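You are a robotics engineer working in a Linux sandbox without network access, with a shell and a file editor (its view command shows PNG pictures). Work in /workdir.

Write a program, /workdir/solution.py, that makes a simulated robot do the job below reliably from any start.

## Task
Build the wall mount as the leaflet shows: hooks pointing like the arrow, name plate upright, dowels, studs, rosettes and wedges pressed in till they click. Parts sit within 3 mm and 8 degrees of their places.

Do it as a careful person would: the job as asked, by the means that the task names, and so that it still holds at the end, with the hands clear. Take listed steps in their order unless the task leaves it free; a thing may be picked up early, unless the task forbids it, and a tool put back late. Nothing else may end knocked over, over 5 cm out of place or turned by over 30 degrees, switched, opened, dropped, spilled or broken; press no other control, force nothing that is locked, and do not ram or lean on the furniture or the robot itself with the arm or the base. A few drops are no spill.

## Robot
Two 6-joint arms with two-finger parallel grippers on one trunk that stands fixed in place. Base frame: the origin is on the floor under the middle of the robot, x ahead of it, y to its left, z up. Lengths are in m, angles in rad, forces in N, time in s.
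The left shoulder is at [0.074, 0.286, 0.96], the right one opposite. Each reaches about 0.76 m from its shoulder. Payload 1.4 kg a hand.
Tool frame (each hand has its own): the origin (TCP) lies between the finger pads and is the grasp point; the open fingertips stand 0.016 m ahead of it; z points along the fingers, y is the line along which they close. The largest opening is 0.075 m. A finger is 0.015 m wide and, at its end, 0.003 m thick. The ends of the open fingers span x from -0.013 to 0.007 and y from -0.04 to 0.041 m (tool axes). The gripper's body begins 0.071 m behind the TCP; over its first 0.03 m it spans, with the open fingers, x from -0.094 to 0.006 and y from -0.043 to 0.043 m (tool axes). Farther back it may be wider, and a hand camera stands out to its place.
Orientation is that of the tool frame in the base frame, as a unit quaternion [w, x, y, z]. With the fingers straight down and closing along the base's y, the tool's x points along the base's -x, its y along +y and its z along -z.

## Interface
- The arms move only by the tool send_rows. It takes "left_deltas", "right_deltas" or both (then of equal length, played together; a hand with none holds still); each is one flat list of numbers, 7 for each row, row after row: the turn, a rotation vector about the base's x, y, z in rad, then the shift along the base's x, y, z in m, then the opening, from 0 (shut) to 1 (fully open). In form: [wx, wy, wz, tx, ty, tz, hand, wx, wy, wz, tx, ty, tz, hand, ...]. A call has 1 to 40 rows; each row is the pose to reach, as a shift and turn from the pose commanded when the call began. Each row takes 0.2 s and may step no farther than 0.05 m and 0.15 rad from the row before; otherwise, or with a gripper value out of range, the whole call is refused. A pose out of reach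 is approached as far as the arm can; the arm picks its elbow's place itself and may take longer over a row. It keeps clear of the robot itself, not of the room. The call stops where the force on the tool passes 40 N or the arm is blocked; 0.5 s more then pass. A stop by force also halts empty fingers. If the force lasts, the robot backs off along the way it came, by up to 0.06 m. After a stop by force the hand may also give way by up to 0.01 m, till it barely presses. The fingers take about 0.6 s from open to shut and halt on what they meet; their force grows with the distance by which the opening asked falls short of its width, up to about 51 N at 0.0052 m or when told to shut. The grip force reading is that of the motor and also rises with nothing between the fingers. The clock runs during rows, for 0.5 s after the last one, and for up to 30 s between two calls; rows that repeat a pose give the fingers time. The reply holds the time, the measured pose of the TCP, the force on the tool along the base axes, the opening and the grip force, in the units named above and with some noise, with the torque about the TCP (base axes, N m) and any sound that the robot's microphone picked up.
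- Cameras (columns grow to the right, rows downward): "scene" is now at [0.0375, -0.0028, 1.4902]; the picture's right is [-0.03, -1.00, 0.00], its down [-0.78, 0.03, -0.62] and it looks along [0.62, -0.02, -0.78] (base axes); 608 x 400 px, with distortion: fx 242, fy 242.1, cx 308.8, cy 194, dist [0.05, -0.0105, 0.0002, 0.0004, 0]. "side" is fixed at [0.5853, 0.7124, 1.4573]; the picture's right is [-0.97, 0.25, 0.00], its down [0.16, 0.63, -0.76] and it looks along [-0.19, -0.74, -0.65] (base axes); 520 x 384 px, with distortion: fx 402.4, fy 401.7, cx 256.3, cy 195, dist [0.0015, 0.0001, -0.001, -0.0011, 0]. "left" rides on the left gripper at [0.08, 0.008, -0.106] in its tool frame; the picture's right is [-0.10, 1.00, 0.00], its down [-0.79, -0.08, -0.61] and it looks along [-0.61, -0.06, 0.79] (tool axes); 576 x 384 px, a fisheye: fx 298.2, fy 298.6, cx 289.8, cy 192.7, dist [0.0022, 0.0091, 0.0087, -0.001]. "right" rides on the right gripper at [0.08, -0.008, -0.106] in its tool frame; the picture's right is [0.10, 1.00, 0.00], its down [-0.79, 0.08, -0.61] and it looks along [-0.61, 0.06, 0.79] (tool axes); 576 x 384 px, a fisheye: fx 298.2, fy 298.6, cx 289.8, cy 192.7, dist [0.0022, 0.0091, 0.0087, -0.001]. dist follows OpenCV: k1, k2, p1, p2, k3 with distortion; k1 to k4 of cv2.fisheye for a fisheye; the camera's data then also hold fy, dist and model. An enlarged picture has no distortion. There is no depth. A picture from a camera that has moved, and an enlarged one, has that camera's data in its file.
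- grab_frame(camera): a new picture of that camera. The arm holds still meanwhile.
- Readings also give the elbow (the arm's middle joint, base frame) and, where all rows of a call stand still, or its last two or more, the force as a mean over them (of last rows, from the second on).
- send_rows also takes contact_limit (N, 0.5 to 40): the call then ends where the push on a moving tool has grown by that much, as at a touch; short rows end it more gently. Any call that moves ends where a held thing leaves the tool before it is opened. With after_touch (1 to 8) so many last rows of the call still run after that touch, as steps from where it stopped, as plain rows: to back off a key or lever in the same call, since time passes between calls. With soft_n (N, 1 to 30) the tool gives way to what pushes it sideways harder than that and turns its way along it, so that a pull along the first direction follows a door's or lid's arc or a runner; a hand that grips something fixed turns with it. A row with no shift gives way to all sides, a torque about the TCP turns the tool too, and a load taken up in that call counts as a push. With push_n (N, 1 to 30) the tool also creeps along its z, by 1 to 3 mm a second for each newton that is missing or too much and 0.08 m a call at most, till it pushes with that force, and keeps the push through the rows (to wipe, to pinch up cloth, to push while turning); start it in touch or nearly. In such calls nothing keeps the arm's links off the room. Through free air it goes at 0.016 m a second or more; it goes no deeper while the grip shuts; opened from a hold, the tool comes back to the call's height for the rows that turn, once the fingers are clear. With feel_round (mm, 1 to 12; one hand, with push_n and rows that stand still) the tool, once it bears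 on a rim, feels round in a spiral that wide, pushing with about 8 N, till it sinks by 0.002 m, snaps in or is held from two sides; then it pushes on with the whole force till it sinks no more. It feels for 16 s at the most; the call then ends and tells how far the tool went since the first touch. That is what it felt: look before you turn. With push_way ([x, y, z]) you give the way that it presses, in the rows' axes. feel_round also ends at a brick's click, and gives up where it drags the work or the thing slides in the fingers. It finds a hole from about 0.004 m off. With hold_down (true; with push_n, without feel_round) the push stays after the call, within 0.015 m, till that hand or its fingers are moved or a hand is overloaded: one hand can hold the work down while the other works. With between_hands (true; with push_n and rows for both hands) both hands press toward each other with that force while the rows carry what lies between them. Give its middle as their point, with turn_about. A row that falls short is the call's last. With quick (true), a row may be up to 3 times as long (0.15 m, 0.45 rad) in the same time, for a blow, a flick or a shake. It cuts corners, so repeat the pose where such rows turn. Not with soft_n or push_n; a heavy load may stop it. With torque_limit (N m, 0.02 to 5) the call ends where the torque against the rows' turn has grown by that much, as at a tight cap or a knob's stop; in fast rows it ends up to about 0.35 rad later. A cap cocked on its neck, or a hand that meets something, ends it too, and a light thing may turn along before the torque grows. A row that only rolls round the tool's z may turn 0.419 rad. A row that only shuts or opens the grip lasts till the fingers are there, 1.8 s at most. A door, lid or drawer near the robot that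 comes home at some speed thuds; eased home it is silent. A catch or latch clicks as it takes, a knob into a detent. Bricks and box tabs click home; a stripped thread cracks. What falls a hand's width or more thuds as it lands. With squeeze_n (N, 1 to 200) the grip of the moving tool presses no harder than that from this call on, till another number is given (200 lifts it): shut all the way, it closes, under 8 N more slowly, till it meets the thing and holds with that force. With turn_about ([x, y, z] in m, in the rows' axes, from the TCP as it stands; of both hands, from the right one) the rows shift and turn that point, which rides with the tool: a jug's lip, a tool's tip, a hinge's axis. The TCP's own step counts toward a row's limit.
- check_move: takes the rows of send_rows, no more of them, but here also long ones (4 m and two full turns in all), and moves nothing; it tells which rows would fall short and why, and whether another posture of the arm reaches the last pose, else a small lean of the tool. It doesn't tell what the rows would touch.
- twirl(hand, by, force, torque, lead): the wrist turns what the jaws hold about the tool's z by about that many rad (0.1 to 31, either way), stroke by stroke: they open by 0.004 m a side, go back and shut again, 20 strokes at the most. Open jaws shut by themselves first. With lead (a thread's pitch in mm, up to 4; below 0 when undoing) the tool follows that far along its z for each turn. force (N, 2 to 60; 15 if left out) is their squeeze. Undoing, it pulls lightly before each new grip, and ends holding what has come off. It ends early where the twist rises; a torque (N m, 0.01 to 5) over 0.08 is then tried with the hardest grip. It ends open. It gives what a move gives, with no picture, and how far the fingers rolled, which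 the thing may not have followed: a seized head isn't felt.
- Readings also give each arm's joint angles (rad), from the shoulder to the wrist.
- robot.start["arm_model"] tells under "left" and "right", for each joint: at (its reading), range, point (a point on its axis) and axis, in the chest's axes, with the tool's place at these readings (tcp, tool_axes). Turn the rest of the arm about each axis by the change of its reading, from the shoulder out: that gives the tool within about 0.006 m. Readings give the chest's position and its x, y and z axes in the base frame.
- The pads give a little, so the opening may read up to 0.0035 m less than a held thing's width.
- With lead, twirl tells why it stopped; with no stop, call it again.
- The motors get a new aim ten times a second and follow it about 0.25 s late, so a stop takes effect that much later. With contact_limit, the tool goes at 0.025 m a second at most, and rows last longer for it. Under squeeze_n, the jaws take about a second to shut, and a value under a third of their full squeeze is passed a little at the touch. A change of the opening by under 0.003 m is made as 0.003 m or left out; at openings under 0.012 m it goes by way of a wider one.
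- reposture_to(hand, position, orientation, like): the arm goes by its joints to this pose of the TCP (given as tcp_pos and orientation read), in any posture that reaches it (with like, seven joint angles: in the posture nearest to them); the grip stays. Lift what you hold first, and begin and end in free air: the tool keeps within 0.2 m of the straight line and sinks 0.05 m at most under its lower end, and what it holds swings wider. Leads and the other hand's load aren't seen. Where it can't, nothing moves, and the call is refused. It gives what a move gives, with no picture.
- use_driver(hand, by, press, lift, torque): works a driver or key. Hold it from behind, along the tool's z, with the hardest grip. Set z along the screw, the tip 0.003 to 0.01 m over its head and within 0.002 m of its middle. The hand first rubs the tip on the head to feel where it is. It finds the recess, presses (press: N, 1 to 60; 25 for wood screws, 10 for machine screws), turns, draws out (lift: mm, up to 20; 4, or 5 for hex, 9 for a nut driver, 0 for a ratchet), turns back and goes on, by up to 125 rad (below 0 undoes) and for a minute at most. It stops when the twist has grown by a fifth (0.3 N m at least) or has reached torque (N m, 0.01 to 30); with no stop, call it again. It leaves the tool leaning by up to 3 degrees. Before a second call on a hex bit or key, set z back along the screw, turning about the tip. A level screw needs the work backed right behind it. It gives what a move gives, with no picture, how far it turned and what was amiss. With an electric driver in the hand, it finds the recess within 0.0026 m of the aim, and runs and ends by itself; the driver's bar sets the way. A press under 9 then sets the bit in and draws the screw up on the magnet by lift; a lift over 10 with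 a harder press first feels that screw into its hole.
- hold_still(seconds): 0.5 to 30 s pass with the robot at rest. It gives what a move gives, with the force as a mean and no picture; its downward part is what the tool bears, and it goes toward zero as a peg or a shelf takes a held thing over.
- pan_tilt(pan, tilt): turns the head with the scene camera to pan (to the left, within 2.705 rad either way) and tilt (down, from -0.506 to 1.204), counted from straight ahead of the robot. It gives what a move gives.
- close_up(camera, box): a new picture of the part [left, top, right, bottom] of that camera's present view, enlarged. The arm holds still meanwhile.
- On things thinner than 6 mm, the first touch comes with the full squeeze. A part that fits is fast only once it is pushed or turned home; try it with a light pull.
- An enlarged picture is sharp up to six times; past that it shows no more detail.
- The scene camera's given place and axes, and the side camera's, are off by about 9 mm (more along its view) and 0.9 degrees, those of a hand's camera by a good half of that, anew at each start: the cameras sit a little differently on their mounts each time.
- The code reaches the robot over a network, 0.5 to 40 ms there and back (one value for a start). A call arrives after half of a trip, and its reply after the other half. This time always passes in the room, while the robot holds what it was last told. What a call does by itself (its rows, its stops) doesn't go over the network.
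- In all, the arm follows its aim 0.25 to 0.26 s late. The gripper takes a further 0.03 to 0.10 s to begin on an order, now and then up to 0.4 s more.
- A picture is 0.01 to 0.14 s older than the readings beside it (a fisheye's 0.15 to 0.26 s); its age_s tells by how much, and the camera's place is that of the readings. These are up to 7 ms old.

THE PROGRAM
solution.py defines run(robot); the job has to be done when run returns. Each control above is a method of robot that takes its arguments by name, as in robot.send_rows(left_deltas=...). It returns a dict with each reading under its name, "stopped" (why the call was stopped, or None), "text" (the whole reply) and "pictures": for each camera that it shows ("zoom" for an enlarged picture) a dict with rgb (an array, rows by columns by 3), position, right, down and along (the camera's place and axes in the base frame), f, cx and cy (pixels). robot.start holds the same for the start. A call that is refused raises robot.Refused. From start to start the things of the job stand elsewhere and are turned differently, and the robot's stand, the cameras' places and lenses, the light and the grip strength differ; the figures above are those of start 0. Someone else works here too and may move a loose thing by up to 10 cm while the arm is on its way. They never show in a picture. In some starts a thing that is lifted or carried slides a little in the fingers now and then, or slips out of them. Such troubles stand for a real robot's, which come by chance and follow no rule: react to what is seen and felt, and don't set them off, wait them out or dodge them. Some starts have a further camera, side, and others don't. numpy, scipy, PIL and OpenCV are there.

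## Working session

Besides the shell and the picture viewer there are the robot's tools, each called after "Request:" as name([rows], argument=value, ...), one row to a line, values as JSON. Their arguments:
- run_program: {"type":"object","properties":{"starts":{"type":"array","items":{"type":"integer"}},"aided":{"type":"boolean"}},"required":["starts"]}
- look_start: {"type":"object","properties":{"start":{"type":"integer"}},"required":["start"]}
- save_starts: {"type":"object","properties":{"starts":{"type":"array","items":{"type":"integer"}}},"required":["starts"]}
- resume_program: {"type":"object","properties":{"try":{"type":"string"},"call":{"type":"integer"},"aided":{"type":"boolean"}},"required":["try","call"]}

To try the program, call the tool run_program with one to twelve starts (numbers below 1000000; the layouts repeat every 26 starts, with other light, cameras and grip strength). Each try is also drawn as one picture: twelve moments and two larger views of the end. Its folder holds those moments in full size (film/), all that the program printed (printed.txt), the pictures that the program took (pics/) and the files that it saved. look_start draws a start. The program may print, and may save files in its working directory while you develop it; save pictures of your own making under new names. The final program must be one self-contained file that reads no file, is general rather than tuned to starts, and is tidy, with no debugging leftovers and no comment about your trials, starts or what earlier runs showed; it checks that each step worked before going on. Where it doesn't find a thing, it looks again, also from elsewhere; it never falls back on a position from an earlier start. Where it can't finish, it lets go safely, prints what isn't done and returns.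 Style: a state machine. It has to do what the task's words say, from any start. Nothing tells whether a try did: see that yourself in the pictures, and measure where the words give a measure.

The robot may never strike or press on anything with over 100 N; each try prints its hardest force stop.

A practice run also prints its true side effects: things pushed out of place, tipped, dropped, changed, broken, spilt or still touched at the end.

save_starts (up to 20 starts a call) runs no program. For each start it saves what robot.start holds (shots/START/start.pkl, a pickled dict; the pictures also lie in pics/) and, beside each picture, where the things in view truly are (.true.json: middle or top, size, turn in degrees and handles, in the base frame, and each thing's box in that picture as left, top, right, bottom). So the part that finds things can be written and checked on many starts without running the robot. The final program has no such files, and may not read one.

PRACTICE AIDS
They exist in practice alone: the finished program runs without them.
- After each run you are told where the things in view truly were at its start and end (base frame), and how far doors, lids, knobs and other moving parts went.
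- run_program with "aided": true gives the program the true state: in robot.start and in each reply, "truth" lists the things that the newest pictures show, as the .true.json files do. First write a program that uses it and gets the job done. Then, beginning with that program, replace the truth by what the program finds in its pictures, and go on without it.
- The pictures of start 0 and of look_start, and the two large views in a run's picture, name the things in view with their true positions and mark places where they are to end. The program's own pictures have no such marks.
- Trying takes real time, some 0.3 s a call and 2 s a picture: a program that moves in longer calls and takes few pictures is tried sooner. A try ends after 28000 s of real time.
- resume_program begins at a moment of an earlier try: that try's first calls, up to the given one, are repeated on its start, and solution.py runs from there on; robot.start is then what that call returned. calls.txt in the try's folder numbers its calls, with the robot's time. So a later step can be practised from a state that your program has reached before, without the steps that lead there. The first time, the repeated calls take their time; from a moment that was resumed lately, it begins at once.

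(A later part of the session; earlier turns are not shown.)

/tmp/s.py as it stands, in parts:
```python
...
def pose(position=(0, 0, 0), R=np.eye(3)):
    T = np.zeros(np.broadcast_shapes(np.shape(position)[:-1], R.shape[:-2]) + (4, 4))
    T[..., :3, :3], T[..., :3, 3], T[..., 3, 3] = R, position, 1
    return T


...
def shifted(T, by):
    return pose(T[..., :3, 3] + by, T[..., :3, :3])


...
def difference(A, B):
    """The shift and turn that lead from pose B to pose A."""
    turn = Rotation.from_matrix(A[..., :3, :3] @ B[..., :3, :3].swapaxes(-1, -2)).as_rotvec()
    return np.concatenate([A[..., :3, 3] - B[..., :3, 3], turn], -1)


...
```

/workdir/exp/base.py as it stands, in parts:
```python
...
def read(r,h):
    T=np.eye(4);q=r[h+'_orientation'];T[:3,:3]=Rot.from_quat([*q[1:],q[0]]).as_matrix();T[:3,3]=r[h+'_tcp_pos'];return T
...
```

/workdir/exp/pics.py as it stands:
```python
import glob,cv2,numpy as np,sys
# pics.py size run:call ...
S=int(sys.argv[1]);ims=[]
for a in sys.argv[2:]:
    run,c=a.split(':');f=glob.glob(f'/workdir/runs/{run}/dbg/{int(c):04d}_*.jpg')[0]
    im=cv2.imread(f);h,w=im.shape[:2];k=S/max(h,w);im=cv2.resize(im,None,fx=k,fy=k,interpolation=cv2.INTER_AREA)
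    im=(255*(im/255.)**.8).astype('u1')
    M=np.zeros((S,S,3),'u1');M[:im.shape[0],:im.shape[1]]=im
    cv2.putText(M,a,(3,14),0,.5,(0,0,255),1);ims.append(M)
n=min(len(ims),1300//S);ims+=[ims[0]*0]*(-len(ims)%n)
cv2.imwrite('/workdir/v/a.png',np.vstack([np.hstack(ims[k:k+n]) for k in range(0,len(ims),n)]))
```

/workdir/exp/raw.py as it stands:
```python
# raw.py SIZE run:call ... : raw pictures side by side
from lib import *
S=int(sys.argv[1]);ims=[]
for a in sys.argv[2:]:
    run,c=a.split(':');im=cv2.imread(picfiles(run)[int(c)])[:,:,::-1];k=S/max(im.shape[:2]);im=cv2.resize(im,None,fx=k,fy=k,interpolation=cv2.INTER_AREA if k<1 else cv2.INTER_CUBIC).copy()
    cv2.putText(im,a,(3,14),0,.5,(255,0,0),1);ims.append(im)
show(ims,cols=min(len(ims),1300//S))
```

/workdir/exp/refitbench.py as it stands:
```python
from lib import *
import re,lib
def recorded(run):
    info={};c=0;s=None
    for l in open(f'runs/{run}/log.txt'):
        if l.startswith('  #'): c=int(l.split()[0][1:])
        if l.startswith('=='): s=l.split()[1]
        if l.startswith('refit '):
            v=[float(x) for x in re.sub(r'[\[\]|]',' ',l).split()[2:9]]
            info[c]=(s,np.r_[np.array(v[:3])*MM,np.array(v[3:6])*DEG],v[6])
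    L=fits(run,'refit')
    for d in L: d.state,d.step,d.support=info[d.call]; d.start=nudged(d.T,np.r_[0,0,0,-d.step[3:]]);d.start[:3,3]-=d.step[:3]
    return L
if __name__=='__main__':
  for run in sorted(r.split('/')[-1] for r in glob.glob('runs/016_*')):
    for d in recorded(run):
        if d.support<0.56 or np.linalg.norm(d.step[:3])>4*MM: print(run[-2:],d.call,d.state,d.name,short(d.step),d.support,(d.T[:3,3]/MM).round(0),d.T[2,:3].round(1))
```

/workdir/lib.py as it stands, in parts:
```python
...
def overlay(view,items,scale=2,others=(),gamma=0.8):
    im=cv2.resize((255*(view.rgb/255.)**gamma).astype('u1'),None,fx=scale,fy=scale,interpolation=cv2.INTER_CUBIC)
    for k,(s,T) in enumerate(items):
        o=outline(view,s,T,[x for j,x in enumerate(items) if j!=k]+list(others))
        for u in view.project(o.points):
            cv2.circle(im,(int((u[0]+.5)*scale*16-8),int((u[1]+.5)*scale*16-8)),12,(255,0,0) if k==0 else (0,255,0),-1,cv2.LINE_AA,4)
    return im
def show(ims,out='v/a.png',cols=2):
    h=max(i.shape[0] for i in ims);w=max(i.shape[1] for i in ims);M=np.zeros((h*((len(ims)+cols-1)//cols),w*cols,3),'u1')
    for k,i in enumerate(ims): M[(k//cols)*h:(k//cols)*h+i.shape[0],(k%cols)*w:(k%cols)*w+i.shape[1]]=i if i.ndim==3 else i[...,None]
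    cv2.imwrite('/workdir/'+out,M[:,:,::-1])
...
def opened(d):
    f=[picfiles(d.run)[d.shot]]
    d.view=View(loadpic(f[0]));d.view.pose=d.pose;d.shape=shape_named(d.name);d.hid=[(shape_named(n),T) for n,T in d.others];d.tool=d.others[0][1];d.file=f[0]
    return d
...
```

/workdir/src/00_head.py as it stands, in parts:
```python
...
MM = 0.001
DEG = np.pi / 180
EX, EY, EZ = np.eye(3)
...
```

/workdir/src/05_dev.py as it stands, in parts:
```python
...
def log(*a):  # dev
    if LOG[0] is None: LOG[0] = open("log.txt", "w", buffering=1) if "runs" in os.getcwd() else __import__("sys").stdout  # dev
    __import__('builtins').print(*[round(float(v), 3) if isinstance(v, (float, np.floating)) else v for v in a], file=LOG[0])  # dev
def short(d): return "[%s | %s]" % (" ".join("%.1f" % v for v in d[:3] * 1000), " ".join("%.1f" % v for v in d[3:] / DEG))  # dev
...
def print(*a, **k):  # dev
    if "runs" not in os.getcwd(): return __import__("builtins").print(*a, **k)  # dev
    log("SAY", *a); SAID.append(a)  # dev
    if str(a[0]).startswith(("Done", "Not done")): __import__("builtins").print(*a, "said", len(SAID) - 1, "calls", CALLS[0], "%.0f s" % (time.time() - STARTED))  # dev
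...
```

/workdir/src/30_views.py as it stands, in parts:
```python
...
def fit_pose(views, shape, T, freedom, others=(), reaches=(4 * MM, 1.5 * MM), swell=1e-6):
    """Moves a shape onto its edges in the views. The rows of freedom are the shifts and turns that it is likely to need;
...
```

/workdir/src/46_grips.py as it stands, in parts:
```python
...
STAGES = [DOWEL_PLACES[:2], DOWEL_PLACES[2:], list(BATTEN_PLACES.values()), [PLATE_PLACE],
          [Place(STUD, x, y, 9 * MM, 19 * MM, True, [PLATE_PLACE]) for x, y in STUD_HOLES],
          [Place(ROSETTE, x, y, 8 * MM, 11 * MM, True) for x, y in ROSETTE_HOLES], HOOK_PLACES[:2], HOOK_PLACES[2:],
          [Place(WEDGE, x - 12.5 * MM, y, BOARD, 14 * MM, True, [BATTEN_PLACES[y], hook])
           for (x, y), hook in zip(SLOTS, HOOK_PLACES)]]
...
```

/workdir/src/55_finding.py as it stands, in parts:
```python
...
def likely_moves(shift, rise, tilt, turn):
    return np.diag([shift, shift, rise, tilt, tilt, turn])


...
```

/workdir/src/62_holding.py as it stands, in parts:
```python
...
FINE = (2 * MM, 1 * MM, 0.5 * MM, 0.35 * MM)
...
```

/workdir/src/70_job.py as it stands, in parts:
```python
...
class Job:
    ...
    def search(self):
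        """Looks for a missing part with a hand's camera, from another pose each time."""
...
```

```bash
cd /workdir && cat src/60_rig.py
```

```text
# ---------------------------------------------------------------- the robot's controls

class Trouble(Exception):
    """A step did not go as planned; the message tells what was seen or felt."""


class Rig:
    """Moves the arms and takes pictures, in the work frame."""

    def __init__(self, robot):
        self.robot = robot
        self.arms = [Arm(hand) for hand in HANDS]
        self.reply = robot.start
        self.head = None
        self.clicked, self.pops = False, []
        for arm in self.arms:
            if "left_tcp_pos" not in robot.start: continue  # dev
            arm.take_readings(robot.start)
            arm.commanded = arm.read

    def call(self, control, **arguments):
        self.reply = getattr(self.robot, control)(**arguments)
        for arm in self.arms:
            if arm.hand + "_tcp_pos" in self.reply:
                arm.take_readings(self.reply)
        sounds = " ".join(line for line in self.reply["text"].splitlines() if line.startswith("heard"))
        for sound in re.findall("snap|click|pop", sounds):
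            self.clicked = sound != "pop"
            if not self.clicked:
                self.pops.append(min((arm.tool[:3, 3] for arm in self.arms), key=lambda spot: spot[2]))
        trace(control, arguments, self)  # dev
        return self.reply

    def send(self, arm, poses, opening=None, **options):
        """Runs through commanded poses of the base frame, one a row. Returns why it stopped, or None."""
        arm.opening = arm.opening if opening is None else opening
        if inject(self, arm, poses): return "the held thing left the tool"  # dev
        for first in range(0, len(poses), 40):
            batch = np.array(poses[first:first + 40])
            steps = difference(batch, arm.commanded)
            rows = np.c_[steps[:, 3:], steps[:, :3], np.full(len(steps), arm.opening)]
            stopped = self.call("send_rows", **{arm.hand + "_deltas": rows.ravel().tolist()}, **options)["stopped"]
            if not stopped and apart(batch[-1], arm.read)[0] > 0.012:
                stopped = "it fell short"
            arm.commanded = arm.read if stopped else batch[-1]
            log("     lag", short(difference(batch[-1], arm.read)))  # dev
            if stopped:
                return stopped
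        return None

    def follow(self, arm, path, stride=0.04, rest=0, wait=0, **options):
        """Runs through a list of joint readings, in rows of about that length, with still rows before and after."""
        poses, last = [arm.commanded] * wait, arm.linkage.joints(arm.commanded)
        for q in np.clip(path, LOWEST + 0.005, HIGHEST - 0.005):
            fine = arm.linkage.chain(np.linspace(last, q, 9))[2]
            far, turn = apart(fine[1:], fine[:-1])
            count = int(np.ceil(8 * max(far.max() / stride, turn.max() / min(stride * 5, 0.14), 1e-3)))
            poses += list(arm.linkage.chain(np.linspace(last, q, count + 1)[1:])[2])
            last = q
        return self.send(arm, poses + poses[-1:] * rest, **options)

    def glide(self, arm, *poses, stride=0.01, rest=2, **options):
        """Moves the tool through these poses in straight lines. Returns why it stopped, or None."""
        path = [q for A, B in zip((arm.aim, *poses), poses) for q in arm.straight(A, B, stride)]
        return self.follow(arm, path, rest=rest, **options)

    def creep(self, arm, goal, back=None, **options):
        """Eases the tool in to a goal, after backing off from it by that shift. The joints then lag much alike each time.

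        Their friction may be taken for a touch, so a stop counts only if it comes again.
        """
        goal = nudged(goal, arm.lag)
        starts = [arm.aim] if back is None else [shifted(goal, back)] * 2
        far = apart(starts[0], goal)[0]
        steps = [between(goal, starts[0], left / far) for left in np.array([8, 5.5, 3.5, 2, 1, 0.4]) * MM if left < far]
        return (self.glide(arm, *starts[1:], *starts[1:], *steps, goal, **options)
                and self.glide(arm, goal, stride=2 * MM, **options))

    def bear(self, arm, goal, force, stroke=np.zeros(3)):
        """Takes the tool to a goal, presses straight down there with that force through a stroke, and eases off again."""
        goal = nudged(goal, arm.lag)
        path, along = arm.straight(arm.aim, goal, 2 * MM), arm.straight(goal, shifted(goal, stroke), 3 * MM)
        rising, falling = ((0.2, 0.4, 0.6, 0.75, 0.9, 1), (1, 0.6, 0.2, 0)) if force > 8 else ((0.5, 1), (0,))
        path += [arm.bearing(path[-1], force * share) for share in rising] + [arm.bearing(q, force) for q in along]
        path += [arm.bearing(along[-1], force * share) for share in falling]
        self.follow(arm, path, rest=2, contact_limit=min(force + 14, 36))

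    def travel(self, arm, goal, relief, gap=None, load=None, room=0.015, leaving=()):
        """Moves the tool through the leaving poses, then over the relief to the goal; load lists what it holds.

        The fingers go to the gap once they are above everything.
        """
        cloud = np.vstack([hand_points(arm.gap), *([] if gap is None else [hand_points(gap)]), *([] if load is None else [load])])
        arm.commanded = between(arm.commanded, arm.read, 0.3 if apart(arm.commanded, arm.read)[0] < 4 * MM else 1)
        relief = relief.grown(8)
        poses = [arm.aim, *leaving]
        for height in np.arange(0.03, 0.32, 0.01):
            ends = arm.raised(poses[-1], height), arm.raised(goal, height)
            tools = arm.pose_at(np.linspace(*arm.joints_for(np.array(ends)), 50))
            if min(relief.clearance(points).min() for points in (apply(tools, cloud), wrist_points(tools))) > room:
                break
        up = [q for A, B in zip(poses, poses[1:]) for q in arm.straight(A, B, 0.01)]
        up += arm.straight(poses[-1], ends[0], 0.02) + [arm.joints_for(ends[0])]
        arm.offset = arm.lag = np.zeros(6)
        onward = [arm.joints_for(ends[1])] * 2 + arm.straight(ends[1], goal, 0.02)
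        if gap is None:
            stopped = self.follow(arm, up + onward, rest=2)
        else:
            stopped = self.follow(arm, up) if ends[0][2, 3] > poses[0][2, 3] else None
            stopped = stopped or self.follow(arm, onward, rest=2, wait=3, opening=min(gap / FULL_GAP, 1.0))
        if stopped or apart(arm.tool, goal)[0] > 0.015:
            raise Trouble(f"the {arm.hand} hand did not get through: {stopped or 'the goal is out of its reach'}")
        if gap is not None and arm.gap > gap + 4 * MM:
            raise Trouble(f"the {arm.hand} hand's fingers do not shut")

    def park(self, arm, relief_of):
        if np.abs(arm.q - arm.parked).max() > 0.05:
            self.travel(arm, arm.pose_at(arm.parked), relief_of(), room=0.03)

    def set_gap(self, arm, gap, **options):
        self.send(arm, [arm.commanded] * 2, opening=min(gap / FULL_GAP, 1.0), **options)

    def picture(self, camera, box=None):
        if box is None:
            return View(self.call("grab_frame", camera=camera)["pictures"][camera])
        return View(self.call("close_up", camera=camera, box=[int(v) for v in box])["pictures"]["zoom"])

    def close_up(self, camera, wide, points, least):
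        """An enlarged picture of these points of a wide one, no smaller than so many of its pixels."""
        pixels = wide.project(points)
        low, high = pixels.min(0), pixels.max(0)
        half = np.minimum(np.maximum((high - low) / 2, least / 2), wide.size / 2)
        middle = np.clip((low + high) / 2, half, wide.size - half)
        view = self.picture(camera, np.r_[middle - half, middle + half])
        view.pose = wide.pose
        return view

    def look_closely(self, arm, wide, part):
        """A close-up of a part from where the hand's camera took this wide picture; that one itself for a long part."""
        shape = part.kind.shape
        if shape.size > 0.1:
            return wide
        view = self.close_up(arm.hand, wide, apply(part.pose, shape.middle + (shape.corners - shape.middle) * 1.5), 64)
        view.faint = 0.07
        return view

    def find_tray(self):
        """Sets the work frame by the head camera. Returns whether the tray was found."""
        wide = self.picture("scene")
        wide.pose = inverse(flat_pose(0.52, 0, 0.751)) @ wide.told
        likeness, seen = tray_likeness(wide), wide.pose
        tries = [flat_pose(x, y, 0, yaw) @ seen for x in np.arange(-0.2, 0.2, 0.02)
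                 for y in np.arange(-0.24, 0.25, 0.02) for yaw in np.arange(-3, 4) * 5 * DEG]
        wide.pose = max(tries, key=likeness)
        likeness, seen = tray_likeness(wide), wide.pose
        step, _ = search(lambda x: likeness(nudged(seen, x, np.zeros(3))), np.repeat([0.012, 0.02], 3))
        wide.pose = nudged(seen, step, np.zeros(3))
        locate_camera([wide], TRAY, reaches=(4, 2))
        views = [self.close_up("scene", wide, box_corners(MAT[:2], y, [0]), 60) for y in ((-0.42, 0), (0, 0.42))]
        _, weights = locate_camera(views, TRAY, reaches=(8, 4, 2))
        base = views[0].pose @ inverse(views[0].told)
        wide.pose = base @ wide.told
        self.head = wide
        origin = inverse(base)[:3, 3]
        for arm in self.arms:
            arm.base = inverse(flat_pose(*origin, -yaw_of(base)))
        log("tray", origin, yaw_of(base) / DEG, weights.mean())  # dev
        return weights.mean() > 0.4

    def find_fingers(self, arm):
        """Measures how the hand's camera sits, if the fingers show well enough."""
        views, gaps = [self.picture(arm.hand)], [arm.gap]
        for gap in (0.055, 0.03):
            self.set_gap(arm, gap)
            views.append(self.picture(arm.hand, (190, 125, 390, 258)))
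            gaps.append(arm.gap)
        self.set_gap(arm, FULL_GAP)
        for view in views:
            view.pose = inverse(arm.read) @ view.told
        arm.mount, support = find_mount(views, gaps)
        log("mount", arm.hand, difference(arm.mount, inverse(arm.read) @ views[0].told) * 1000, support)  # dev
        arm.mount_known = support > 0.45

    def overview(self):
        """A view straight down on the table, joined from enlarged pictures of the head camera; None without the tray."""
        boxes = [box_corners((-0.24, 0.2), (y - 0.165, y + 0.165), [0]) for y in (-0.39, -0.13, 0.13, 0.39)]
        views = [self.close_up("scene", self.head, box, 60) for box in boxes]
        wide = self.picture("scene")
        if not self.follow_tray(views):
            return None
        for view in [wide] + views:
            view.pose = self.head.pose
        return mosaic([wide] + views, (-0.26, 0.3), (-0.62, 0.62))

    def follow_tray(self, views):
        """Lets the work frame go along with the tray if it has slid. Returns whether these views show the tray."""
        T, weights = fit_pose(views, TRAY, np.eye(4), likely_moves(5 * MM, 1e-6, 1e-6, 1 * DEG), (), (8 * MM, 4 * MM, 2 * MM))
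        far, turn = apart(T, np.eye(4))
        log("tray at", short(difference(T, np.eye(4))), weights.mean())  # dev
        if far + 0.3 * turn > 1.5 * MM and weights.mean() > 0.4:
            self.head.pose = inverse(T) @ self.head.pose
            for arm in self.arms:
                arm.base = inverse(T) @ arm.base
        return weights.mean() > 0.3

    def look(self, arm, things=(), held=(), pressing=False):
        """A picture of the hand's camera, placed by the tray in it, or by the readings where the tray doesn't show.

        Things and held list (shape, pose) pairs that may hide the tray, the latter in the tool frame.
        """
        view = self.picture(arm.hand)
        expected = arm.tool @ arm.mount
        carried = [(gripper_shape(round(arm.gap / MM)), np.eye(4)), *held]
        known, tray = arm.calibrated, TRAY if expected[2, 3] > 0.045 else TRAY_FROM_THE_SIDE
        for rough in (False, True) if known else (True,):
            view.pose = expected
            if rough:
                likeness = tray_likeness(view, [(s, arm.tool @ T) for s, T in carried])
                spread = np.repeat([0.004, 0.015] if known else [0.012, 0.05], 3)
                view.pose = nudged(expected, search(lambda x: likeness(nudged(expected, x)), spread)[0])
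            others = [*things, *((s, view.pose @ inverse(arm.mount) @ T) for s, T in carried)]
            information, weights = locate_camera([view], tray, others, (8, 4, 2.5), *((0.0014, 0.006) if known else ()))
            seen = view.pose @ inverse(arm.mount)
            log("look", arm.hand, rough, len(weights), weights.mean(), short(difference(seen, arm.tool)))  # dev
            if len(weights) > 80 and weights.mean() > 0.45 and (not known or apart(seen, arm.tool)[0] < 0.012):
                if not pressing:
                    if np.trace(np.linalg.inv(information + np.eye(6))[:3, :3]) < (0.7 * MM) ** 2:
                        arm.learn(seen)
                    arm.offset = difference(seen, arm.pose_at(arm.q))
                return view
            if len(weights) <= 80:
                break
        view.pose = expected
        return view
```

```bash
cd /workdir && sed -n 2585,2662p runs/023_start86/log.txt | grep -v "^     lag\|^label\|confirm.*None" | cut -c1-190; python3 exp/pics.py 430 023_start86:1036 023_start86:1047 023_start86:1057 023_start86:1066 023_start86:1078 023_start86:1096 2>&1 | tail -1; ls runs/023_start86/dbg | awk '$0>"1020" && $0<"1160"' | tr '\n' ' '
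```

```text
  #1027 grab_frame left
look left False 283 0.867 [-0.1 -0.0 -0.3 | -0.1 0.1 0.1]
miss [-0.4 -0.3 0.1 | -0.3 0.0 -0.1]
  #1028 t1493 left 19 {'contact_limit': 31} at [ 23.9 -77.9  73.5] F [1.3, -0.5, 1.1] gap 0.0/46
  #1029 t1498 left 14 {'contact_limit': 36} at [ 25.4 -78.2  73.3] F [0.8, -1.0, 1.2] gap 0.0/46
  #1030 t1505 left 14 {'contact_limit': 36} at [ 26.1 -78.2  73.1] F [2.7, -0.1, 1.8] gap 0.0/47
  #1031 t1507 left 6  at [ 21.7 -77.5 109.9] F [-0.9, 0.1, 0.0] gap 0.0/46
== CHECK wedge 2536 s, cpu 222, 490 MB
  #1032 grab_frame left
look left False 381 0.88 [-0.4 -1.0 0.0 | 0.1 0.1 -0.1]
  #1033 close_up left
refit wedge [0.0 -0.4 -5.9 | -0.3 -0.1 -0.4] 0.877 at [ 28.5 -75.4  20.8]
off by [0.0 -0.4 1.8 | -0.3 -0.1 -0.4]
placed wedge [0.0 0.0 1.8 | 0.0 0.0 0.0] home False
== PLAN wedge 2538 s, cpu 222, 490 MB
== PRESS wedge 2538 s, cpu 222, 490 MB
press left +33/-82 [ 20.627 -77.331  71.36 ]
  #1034 t1508 left 2  at [ 20.3 -76.1 120.1] F [-1.9, 1.1, -0.6] gap 0.0/46
  #1035 t1510 left 8  at [ 19.8 -77.3 102.6] F [-0.8, -0.1, 1.3] gap 0.0/46
  #1036 grab_frame left
look left False 280 0.874 [-0.4 0.3 0.3 | -0.4 0.1 -0.1]
  #1037 t1514 left 12 {'contact_limit': 15} at [ 20.8 -77.1  76.7] F [-4.6, 2.2, 0.7] gap 0.0/46
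  #1038 grab_frame left
look left False 204 0.866 [-1.0 -1.6 0.4 | 0.0 -0.1 -0.2]
miss [-1.2 -1.1 1.2 | -0.1 0.3 -0.3]
  #1039 t1517 left 11 {'contact_limit': 15} at [ 21.2 -77.   77.6] F [-0.3, 1.1, -0.1] gap 0.0/46
  #1040 grab_frame left
look left False 212 0.866 [0.1 0.1 -0.5 | -0.0 0.0 -0.0]
miss [-0.7 -0.9 1.5 | 0.0 -0.1 0.2]
  #1041 t1520 left 11 {'contact_limit': 15} at [ 21.5 -76.   75.8] F [-2.5, 1.6, 0.7] gap 0.0/46
  #1042 grab_frame left
look left False 206 0.856 [0.0 -0.0 -0.0 | 0.0 0.0 0.1]
miss [-0.4 0.1 -0.3 | 0.0 -0.1 0.3]
  #1043 t1525 left 16 {'contact_limit': 31} at [ 25.1 -76.7  72.6] F [2.1, -1.7, 3.1] gap 0.0/46
  #1044 t1530 left 14 {'contact_limit': 36} at [ 24.9 -76.7  71.8] F [2.3, -1.5, 0.8] gap 0.0/46
  #1045 t1537 left 14 {'contact_limit': 36} at [ 27.4 -76.   71.4] F [1.7, -1.3, 0.6] gap 0.0/46
  #1046 t1539 left 6  at [ 23.  -75.4 103.2] F [0.0, 0.1, 0.1] gap 0.0/46
== CHECK wedge 2616 s, cpu 223, 490 MB
  #1047 grab_frame left
look left False 269 0.869 [0.8 1.1 -0.3 | 0.1 0.1 0.2]
  #1048 close_up left
refit wedge [0.8 0.5 4.3 | 0.3 0.6 0.1] 0.227 at [ 29.3 -74.5  25.1]
SAY The wedge is not where it was taken to be.
    wedge [-0.24, -0.24, -0.08, -0.02]
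== SURVEY wedge 2620 s, cpu 225, 490 MB
  #1049 t1547 left 29  at [-387.3  330.4  288.6] F [0.1, 0.1, 0.3] gap 0.0/46
  #1050 close_up scene
  #1051 close_up scene
  #1052 close_up scene
  #1053 close_up scene
  #1054 grab_frame scene
tray at [0.6 0.0 -0.0 | 0.0 0.0 0.0] 0.721
    wedge [0.82, 0.79, 0.79, 0.76, 0.21, 0.19, 0.15]
found wedge 0.818 [ 27.3 -92.7  51. ] [0. 0. 1.] 90.292
== PLAN None 2631 s, cpu 229, 496 MB
== EXAMINE wedge 2631 s, cpu 229, 496 MB
examine left +40/-45 [  1.386 -66.751 118.098]
  #1055 t1557 left 28  at [  1.4 -66.4 118.3] F [-0.3, 0.2, -0.2] gap 74.3/0
== CHECK wedge 2638 s, cpu 229, 496 MB
  #1056 grab_frame left
look left False 519 0.855 [-1.2 -0.4 -0.1 | -0.0 -0.1 -0.0]
  #1057 close_up left
IndexError: list index out of range
1033_refit.jpg 1048_refit.jpg 1048_stock.jpg 1054_stock.jpg 1057_refit.jpg 1057_stock.jpg 1063_stock.jpg 1066_refit.jpg 1078_refit.jpg 1078_stock.jpg 1084_stock.jpg 1087_refit.jpg 1096_refit.jpg 1096_stock.jpg 1102_stock.jpg 1105_refit.jpg 1111_stock.jpg 1114_refit.jpg 1120_stock.jpg 1123_refit.jpg 1123_stock.jpg 1129_stock.jpg 1132_refit.jpg 1144_refit.jpg 
```

```bash
cd /workdir && ./py exp/raw.py 430 023_start86:1033 023_start86:1048 023_start86:1047 023_start86:1057 023_start86:1078 023_start86:1144
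```

```text
(no output)
```

View /workdir/v/a.png

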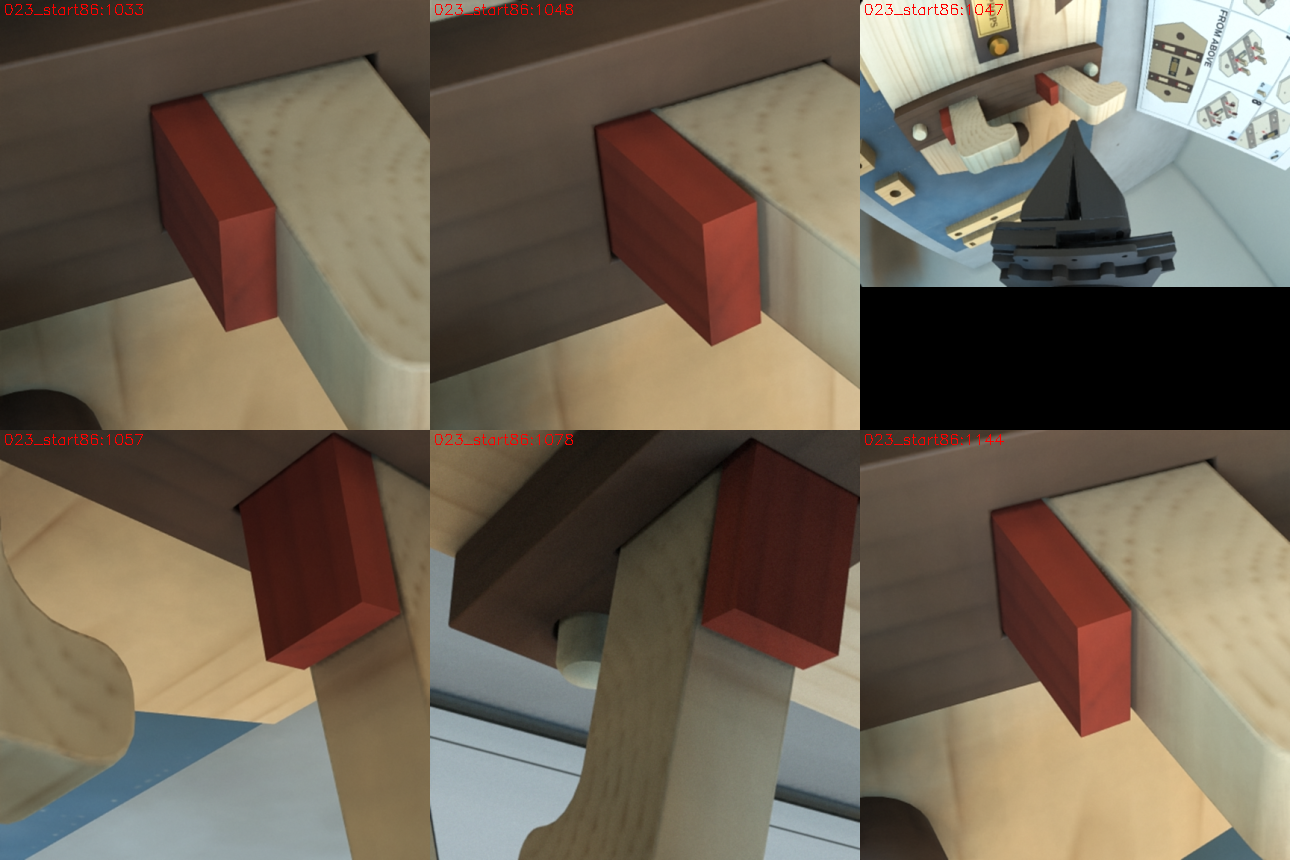

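```bash
cd /workdir && cat > exp/f86.py <<'E'
from lib import *
import lib
sys.path.insert(0,'exp')
from refitbench import recorded
run='023_start86'
ims=[]
for d in recorded(run):
    if d.call in (1048,1057,1078,1096,1132,1144):
        opened(d);d.view.faint=.07
        place=STAGES[-1][1]
        print(d.call,d.support,[n for n,_ in d.others],place.pose[:3,3])
        for up in (0,3,6,9):
            T=shifted(place.pose,EZ*up*MM)
            U,w=fit_pose([d.view],d.shape,T,likely_moves(1*MM,2*MM,2*DEG,2*DEG),d.hid,(3*MM,1.5*MM))
            V,w2=fit_pose([d.view],d.shape,U,likely_moves(1*MM,2*MM,2*DEG,2*DEG),d.hid,FINE[1:3])
            print('  ',up,short(difference(U,place.pose)),len(w),w.mean().round(2),short(difference(V,place.pose)),w2.mean().round(2))
        ims.append(cv2.resize(overlay(d.view,[(d.shape,d.T),(d.shape,shifted(place.pose,EZ*1.8*MM))][:1],1,d.hid),(430,430)))
        im=cv2.resize(overlay(d.view,[(d.shape,shifted(place.pose,EZ*1.8*MM))],1,d.hid),(430,430))
        if d.call in (1048,1057,1078): ims.append(im)
show(ims[:6],cols=3)
E
./py exp/f86.py
```

```text
1048 0.227 [0, 'tray', 'dowel', 'dowel', 'dowel', 'dowel', 'batten', 'batten', 'plate', 'stud', 'stud', 'rosette', 'rosette', 'hook', 'hook', 'hook', 'hook', 'wedge', 'wedge', 'wedge'] [ 0.0285 -0.075   0.019 ]
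   0 [0.8 0.2 1.0 | 0.0 0.5 0.7] 38 0.38 [0.9 0.3 1.1 | 0.0 0.9 0.1] 0.21
   3 [0.5 0.5 1.8 | -0.4 0.9 1.0] 40 0.38 [0.6 0.8 1.6 | 0.2 1.0 0.1] 0.22
   6 [0.8 0.5 6.1 | 0.0 0.6 0.5] 43 0.39 [0.8 0.5 6.1 | 0.3 0.6 0.1] 0.28
   9 [1.0 0.6 8.1 | 0.1 -0.9 0.1] 49 0.32 [1.1 0.7 7.5 | -0.3 -0.9 -0.2] 0.22
1057 0.325 [74, 'tray', 'dowel', 'dowel', 'dowel', 'dowel', 'batten', 'batten', 'plate', 'stud', 'stud', 'rosette', 'rosette', 'hook', 'hook', 'hook', 'hook', 'wedge', 'wedge', 'wedge'] [ 0.0285 -0.075   0.019 ]
   0 [-0.1 0.0 1.3 | -1.8 2.9 -0.3] 37 0.56 [-1.0 0.1 1.0 | -0.7 6.2 -0.5] 0.84
   3 [-0.3 0.2 1.9 | -2.0 3.4 -0.3] 40 0.77 [-1.6 0.7 1.3 | -0.5 6.7 -0.2] 0.77
   6 [-0.1 0.4 6.1 | -1.6 3.2 -0.5] 46 0.52 [-1.3 0.9 6.1 | -1.6 5.6 0.1] 0.51
   9 [0.7 0.9 7.8 | 0.6 -1.1 -0.4] 61 0.3 [0.7 1.3 7.3 | 1.5 -0.6 -1.0] 0.21
1078 0.266 [75, 'tray', 'dowel', 'dowel', 'dowel', 'batten', 'batten', 'plate', 'stud', 'stud', 'rosette', 'hook', 'hook', 'hook', 'wedge', 'wedge'] [ 0.0285 -0.075   0.019 ]
   0 [0.4 -0.4 0.1 | -0.4 -0.5 0.1] 34 0.28 [0.6 -0.4 0.2 | -0.4 -1.6 0.6] 0.24
   3 [0.6 -0.6 2.8 | 0.2 0.2 -0.6] 38 0.41 [0.5 -0.8 2.5 | -0.3 0.9 -0.8] 0.36
   6 [0.5 -0.5 7.2 | -0.3 -0.0 0.7] 38 0.33 [0.8 -0.6 7.1 | -0.3 0.0 -0.4] 0.27
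   9 [0.2 -0.8 8.0 | -0.9 -0.4 0.9] 51 0.28 [0.5 -0.9 8.1 | -1.3 -0.8 0.6] 0.2
1096 0.247 [75, 'tray', 'dowel', 'dowel', 'dowel', 'batten', 'batten', 'plate', 'stud', 'stud', 'rosette', 'hook', 'hook', 'hook', 'wedge', 'wedge', 'wedge'] [ 0.0285 -0.075   0.019 ]
   0 [0.4 -0.4 0.1 | -0.3 -0.7 0.4] 28 0.32 [0.7 -0.6 0.3 | -0.5 -1.6 1.1] 0.24
   3 [0.5 -0.5 2.9 | 0.2 -0.2 -0.1] 31 0.45 [0.4 -0.7 2.6 | -0.3 0.6 -1.0] 0.33
   6 [0.6 -0.4 7.1 | -0.3 -0.7 0.2] 32 0.34 [0.4 -0.6 7.0 | -0.4 -0.1 0.7] 0.29
   9 [0.4 -0.4 11.0 | -0.8 -0.4 -0.4] 39 0.29 [0.5 -0.7 11.2 | -0.7 -0.5 0.1] 0.24
1132 0.41 [74, 'tray', 'dowel', 'dowel', 'dowel', 'dowel', 'batten', 'batten', 'plate', 'stud', 'stud', 'rosette', 'rosette', 'hook', 'hook', 'hook', 'hook', 'wedge', 'wedge', 'wedge'] [ 0.0285 -0.075   0.019 ]
   0 [0.0 0.0 0.0 | 0.0 0.0 0.0] 1 0.0 [0.0 0.0 0.0 | 0.0 0.0 0.0] 0.0
   3 [0.0 0.0 3.0 | 0.0 0.0 0.0] 1 0.0 [0.0 0.0 3.0 | 0.0 0.0 0.0] 0.0
   6 [0.0 0.0 6.0 | 0.0 0.0 0.0] 1 0.0 [0.0 0.0 6.0 | 0.0 0.0 0.0] 0.0
   9 [0.0 0.0 9.0 | 0.0 0.0 0.0] 1 0.0 [0.0 0.0 9.0 | 0.0 0.0 0.0] 0.0
1144 0.867 [0, 'tray', 'dowel', 'dowel', 'dowel', 'dowel', 'batten', 'batten', 'plate', 'stud', 'stud', 'rosette', 'rosette', 'hook', 'hook', 'hook', 'hook', 'wedge', 'wedge', 'wedge'] [ 0.0285 -0.075   0.019 ]
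   0 [-0.9 -0.0 -0.3 | -0.3 3.2 -0.3] 37 0.89 [-1.3 0.1 -0.7 | 0.4 4.3 -0.3] 0.97
   3 [-1.0 0.3 0.4 | -0.6 3.1 -0.2] 40 0.86 [-1.6 0.7 -0.2 | 0.6 4.4 -0.2] 0.91
   6 [0.1 0.4 3.2 | -0.5 -0.2 0.2] 56 0.48 [-1.4 1.2 1.7 | -0.9 3.1 -0.0] 0.55
   9 [-0.0 0.1 8.9 | -0.4 1.5 0.0] 47 0.37 [-0.8 0.2 8.4 | -0.7 3.9 -0.1] 0.42
```

View /workdir/v/a.png

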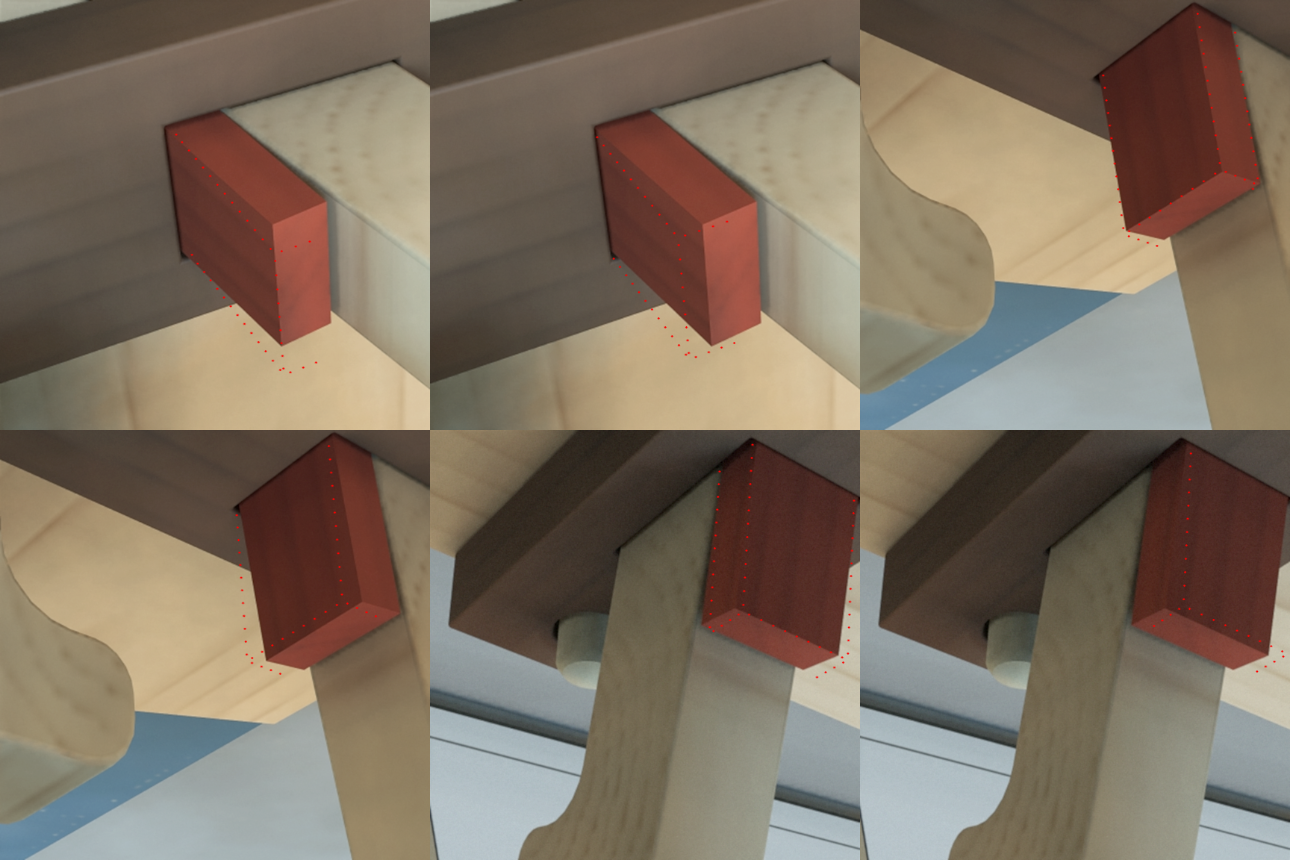

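```bash
cd /workdir && cat > exp/wp2.py <<'E'
import re,glob,sys
for run in sorted(r for p in sys.argv[1:] for r in glob.glob(f'runs/{p}_*')):
    L=open(run+'/log.txt').read().split('\n== ')
    for b in L:
        if not b.startswith('PRESS'): continue
        kind=b.split()[1]
        m=re.search(r'press (\w+) (\S+) \[(.*)\]',b)
        if not m: continue
        p=[float(x) for x in m[3].split()]
        miss=re.findall(r'miss \[(\S+) (\S+) (\S+)',b)
        after=b[b.rfind('miss ['):].split('\n')
        rows=[l for l in after if 'contact_limit' in l]
        ats=[[float(x) for x in re.search(r'at \[(.*?)\]',l)[1].split()] for l in rows]
        print(run[5:].replace('_start',' '),kind[:3],m[1][0],m[2].ljust(8),'%6.1f %6.1f'%(p[0],p[1]),'n',len(miss),'miss',*miss[-1] if miss else '', '|',' '.join('%+.1f/%+.1f'%(a[0]-p[0],a[1]-p[1]) for a in ats),'CLICK' if 'snap' in b else 'no','STOP' if 'stopped' in b.lower() else '')
E
python3 exp/wp2.py 021 022 023 | awk '{print}' | cut -c1-120
```

```text
021 63 stu r +15/-45    -0.9   28.7 n 2 miss 0.8 0.1 0.6 | -0.4/+1.4 CLICK 
021 63 ros l +5/75      -0.3  136.1 n 3 miss 0.5 0.4 -0.3 | +0.3/-2.1 CLICK 
021 63 wed l +25/-85    22.0   72.8 n 2 miss -0.6 0.4 -0.6 | +1.0/-1.2 CLICK 
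021 63 wed r +11/89     23.9  -72.5 n 4 miss -0.2 -0.8 -0.3 | +1.9/-2.0 CLICK 
021 64 dow r -35/-78    72.2   73.8 n 3 miss -0.1 -0.1 -0.8 | +4.3/+2.3 +4.4/+2.4 +3.4/+0.8 CLICK 
021 64 stu r +15/-75    -1.9   29.4 n 2 miss 0.2 -0.4 0.1 | -0.1/+1.9 CLICK 
021 64 wed r +32/81     20.8   76.1 n 2 miss 0.2 -0.1 0.9 | +3.8/+2.4 +4.6/+2.3 +3.2/+2.8 no 
021 64 wed r +32/81     21.8   76.1 n 1 miss -0.6 0.6 2.2 | +4.5/-1.8 +4.7/-2.1 +5.0/-0.5 no 
021 64 wed r +32/81     19.8   76.1 n 1 miss 0.2 -0.8 3.5 | +3.0/+1.8 +3.3/+2.2 +3.5/+2.2 no 
021 64 wed l +47/-79    24.3   81.3 n 2 miss 0.3 -0.5 -0.4 | +3.2/+0.6 +4.6/+0.4 +5.0/+0.4 CLICK 
021 64 wed r +15/-90    23.0  -76.0 n 2 miss 0.1 -0.9 -0.4 | +1.4/+3.6 CLICK 
021 65 wed r +16/89     23.0  -72.5 n 3 miss 0.3 -0.2 0.6 | +2.7/-1.1 CLICK 
021 65 wed l +16/-89    23.0   72.5 n 1 miss -0.2 0.2 3.4 | +1.1/-0.0 CLICK 
021 67 wed l +10/-90    23.9   74.0 n 3 miss 0.3 0.6 -0.5 | +1.4/+3.1 CLICK 
021 67 wed r +10/90     23.9  -74.0 n 2 miss 0.5 0.3 0.5 | +0.7/-1.2 CLICK 
021 68 wed l +10/-90    23.9  -76.0 n 1 miss 0.6 -0.5 1.4 | -0.0/-0.2 CLICK 
021 68 wed l +10/-90    23.9   74.0 n 3 miss 0.6 -0.5 0.3 | +1.1/+1.6 CLICK 
021 69 wed r +14/88     23.9  -72.2 n 2 miss 0.2 0.5 1.0 | +1.4/-1.6 CLICK 
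021 69 wed l +10/-90    23.9   74.0 n 2 miss 0.4 0.3 0.7 | +0.2/-0.7 CLICK 
021 70 wed r +10/90     23.9  -74.0 n 2 miss 0.6 -0.1 -0.0 | +1.2/-2.1 CLICK 
021 70 wed l +10/-90    23.9   74.0 n 2 miss 0.2 -0.3 0.8 | +0.3/+1.3 CLICK 
022 78 stu r +10/-60    -0.7   29.5 n 2 miss 0.2 0.5 0.4 | +1.1/+0.9 CLICK 
022 78 wed l +22/-86    22.0   72.2 n 2 miss 0.1 -0.1 0.1 | -0.2/+1.7 CLICK 
022 78 wed r +11/89     23.9  -72.5 n 4 miss -0.2 -0.0 -0.1 | +2.1/-2.1 CLICK 
022 79 wed l +10/-90    23.9   74.0 n 2 miss -0.1 0.1 0.6 | +2.0/+1.9 CLICK 
022 79 wed r +10/90     23.9  -74.0 n 2 miss 0.2 0.5 2.2 | +1.1/-1.7 CLICK 
022 82 stu l +15/45     -0.9  -28.7 n 2 miss 0.7 -0.5 1.1 | -0.2/-3.2 CLICK 
022 82 ros r +5/-75     -0.3 -136.1 n 1 miss -0.1 -0.8 1.7 | +3.8/+1.1 CLICK 
022 82 wed r +22/86     22.0  -72.2 n 2 miss -0.7 0.0 -0.3 | +3.2/-0.4 CLICK 
022 82 wed l +11/-89    23.9   72.5 n 4 miss 0.1 0.5 -0.6 | +1.5/+1.8 CLICK 
022 83 dow l +25/90     74.6   76.0 n 2 miss 0.2 0.4 1.0 | +3.9/-2.0 +3.1/-2.3 +1.7/-2.2 CLICK 
022 83 stu l -16/76     -2.3  -30.9 n 4 miss 0.8 0.1 -0.3 | -0.6/-0.2 CLICK 
022 83 wed l +15/90     23.0   76.0 n 2 miss -0.5 -0.3 -0.6 | -0.3/-3.6 CLICK 
022 83 wed l +33/-82    19.6  -77.3 n 1 miss 0.7 0.1 0.6 | +1.6/-0.2 +4.6/+0.1 +3.2/+0.4 no 
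022 83 wed l +33/-82    20.6  -77.3 n 1 miss 0.6 -0.4 3.0 | +4.1/+0.5 +4.3/+0.8 CLICK 
022 87 stu l +15/75     -1.9   32.5 n 2 miss -0.3 0.2 0.1 | +0.1/+0.1 CLICK 
022 87 stu l +20/75     -2.9  -29.2 n 2 miss -0.2 0.9 0.6 | -0.2/-2.1 CLICK 
022 87 wed r +33/82     19.6  -72.7 n 1 miss 0.8 -0.4 2.4 | +3.4/+2.0 +3.7/+2.1 CLICK 
022 87 wed l +15/90     23.0   76.0 n 1 miss -0.4 0.3 0.9 | +1.4/-0.2 CLICK 
022 88 wed r +22/86     22.0  -72.2 n 2 miss 0.1 -0.2 1.1 | +3.1/-1.7 CLICK 
022 88 wed l +11/-89    23.9   72.5 n 4 miss -0.5 -0.4 -0.9 | +2.1/+1.7 CLICK 
022 92 wed r +11/89     23.9  -72.5 n 1 miss -0.7 0.3 1.9 | +1.1/-1.3 CLICK 
022 92 wed l +10/-90    23.9   74.0 n 3 miss -0.8 0.3 -0.1 | +1.1/+1.4 CLICK 
023 80 stu l +10/45     -0.3   32.7 n 2 miss 0.1 0.2 -0.2 | +0.3/-0.4 CLICK 
023 80 stu l +10/75     -1.1  -29.7 n 3 miss 0.6 0.2 1.1 | -0.7/-2.0 CLICK 
023 80 bat l +7/45       2.2   76.5 n 3 miss -0.7 -0.5 -1.6 | -0.3/-1.0 +0.2/+0.0 +0.4/+0.3 no 
023 80 wed r +22/86     22.0  -72.2 n 1 miss -0.5 0.5 2.0 | +1.4/-0.4 CLICK 
023 80 wed l +11/-89    23.9   72.5 n 1 miss -0.2 0.0 -0.5 | +0.8/+1.4 CLICK 
023 81 bat r +0/-30     -0.9  -74.5 n 2 miss 0.2 -0.7 -0.3 | -0.2/-0.8 -0.2/-0.4 +0.9/+0.3 no 
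023 81 bat r +0/-30      0.3  -75.3 n 3 miss 0.4 0.6 0.6 | +1.1/-0.0 +1.0/-0.2 +1.2/-0.5 no 
023 81 stu r +7/-15      2.2   29.7 n 2 miss 0.6 -0.4 -1.0 | -0.4/+1.2 CLICK 
023 81 stu r +5/-0       2.5  -31.0 n 2 miss -0.8 -0.4 0.2 | +0.3/-1.4 CLICK 
023 81 ros l +7/30       1.8  136.8 n 3 miss 0.3 0.3 0.6 | -0.3/-1.8 CLICK 
023 81 wed r +14/88     23.9   77.8 n 2 miss -0.1 0.3 -0.3 | +1.1/-1.1 CLICK 
023 81 bat r -25/-100    1.7  -76.4 n 3 miss 0.6 0.5 0.3 | +0.1/+3.3 +0.3/+4.7 -0.7/+4.6 no 
023 84 dow l +0/-0     -78.0  -75.0 n 1 miss -0.8 -0.1 0.8 | +0.0/-1.0 CLICK 
023 84 stu l +5/-15      2.4  -31.6 n 3 miss 0.4 0.4 0.6 | -0.1/-0.9 CLICK 
023 84 ros r +0/-0       1.0 -135.0 n 2 miss 0.8 0.1 0.9 | +0.0/+1.9 CLICK 
023 84 bat r -33/-82     1.8  -79.6 n 3 miss -0.2 0.7 0.4 | -1.9/+3.5 -1.5/+4.2 -1.5/+2.9 no 
023 85 stu r +10/-75    -1.1   29.7 n 4 miss 0.8 0.9 -0.0 | -1.0/+1.4 CLICK 
023 85 ros r +7/-30      1.8 -136.8 n 2 miss 0.1 -0.8 0.1 | -0.1/+1.4 CLICK 
023 86 stu l +15/75     -1.9  -29.4 n 3 miss -0.4 -0.2 -0.9 | +0.4/-1.9 CLICK 
023 86 wed l +15/90     23.0   76.0 n 2 miss 0.2 -0.2 0.8 | +1.1/-2.3 CLICK 
023 86 wed l +32/-81    20.8  -76.1 n 2 miss -0.4 -0.3 0.1 | +3.1/-1.8 +4.6/-2.1 +5.3/-2.1 no 
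023 86 wed l +33/-82    20.6  -77.3 n 3 miss -0.4 0.1 -0.3 | +4.5/+0.6 +4.3/+0.6 +6.8/+1.3 no 
023 86 wed l +32/-81    19.8  -76.1 n 2 miss 0.3 -0.2 -0.1 | +0.1/-1.1 -0.7/+0.2 -1.3/-2.3 no 
023 86 wed l -31/95     25.5  -71.3 n 2 miss -0.3 -0.6 -0.6 | -0.5/-2.9 +1.2/-3.0 -0.7/-2.3 CLICK 
023 89 stu r +15/-45    -0.9   28.7 n 2 miss 0.1 0.6 0.0 | +1.5/+2.2 CLICK 
023 89 wed r +11/89     23.9  -72.5 n 2 miss -0.6 0.5 -2.4 | +1.8/-1.7 CLICK 
023 89 wed l +25/-85    22.0   72.8 n 2 miss -0.8 0.4 -0.3 | +1.5/-1.6 CLICK 
```

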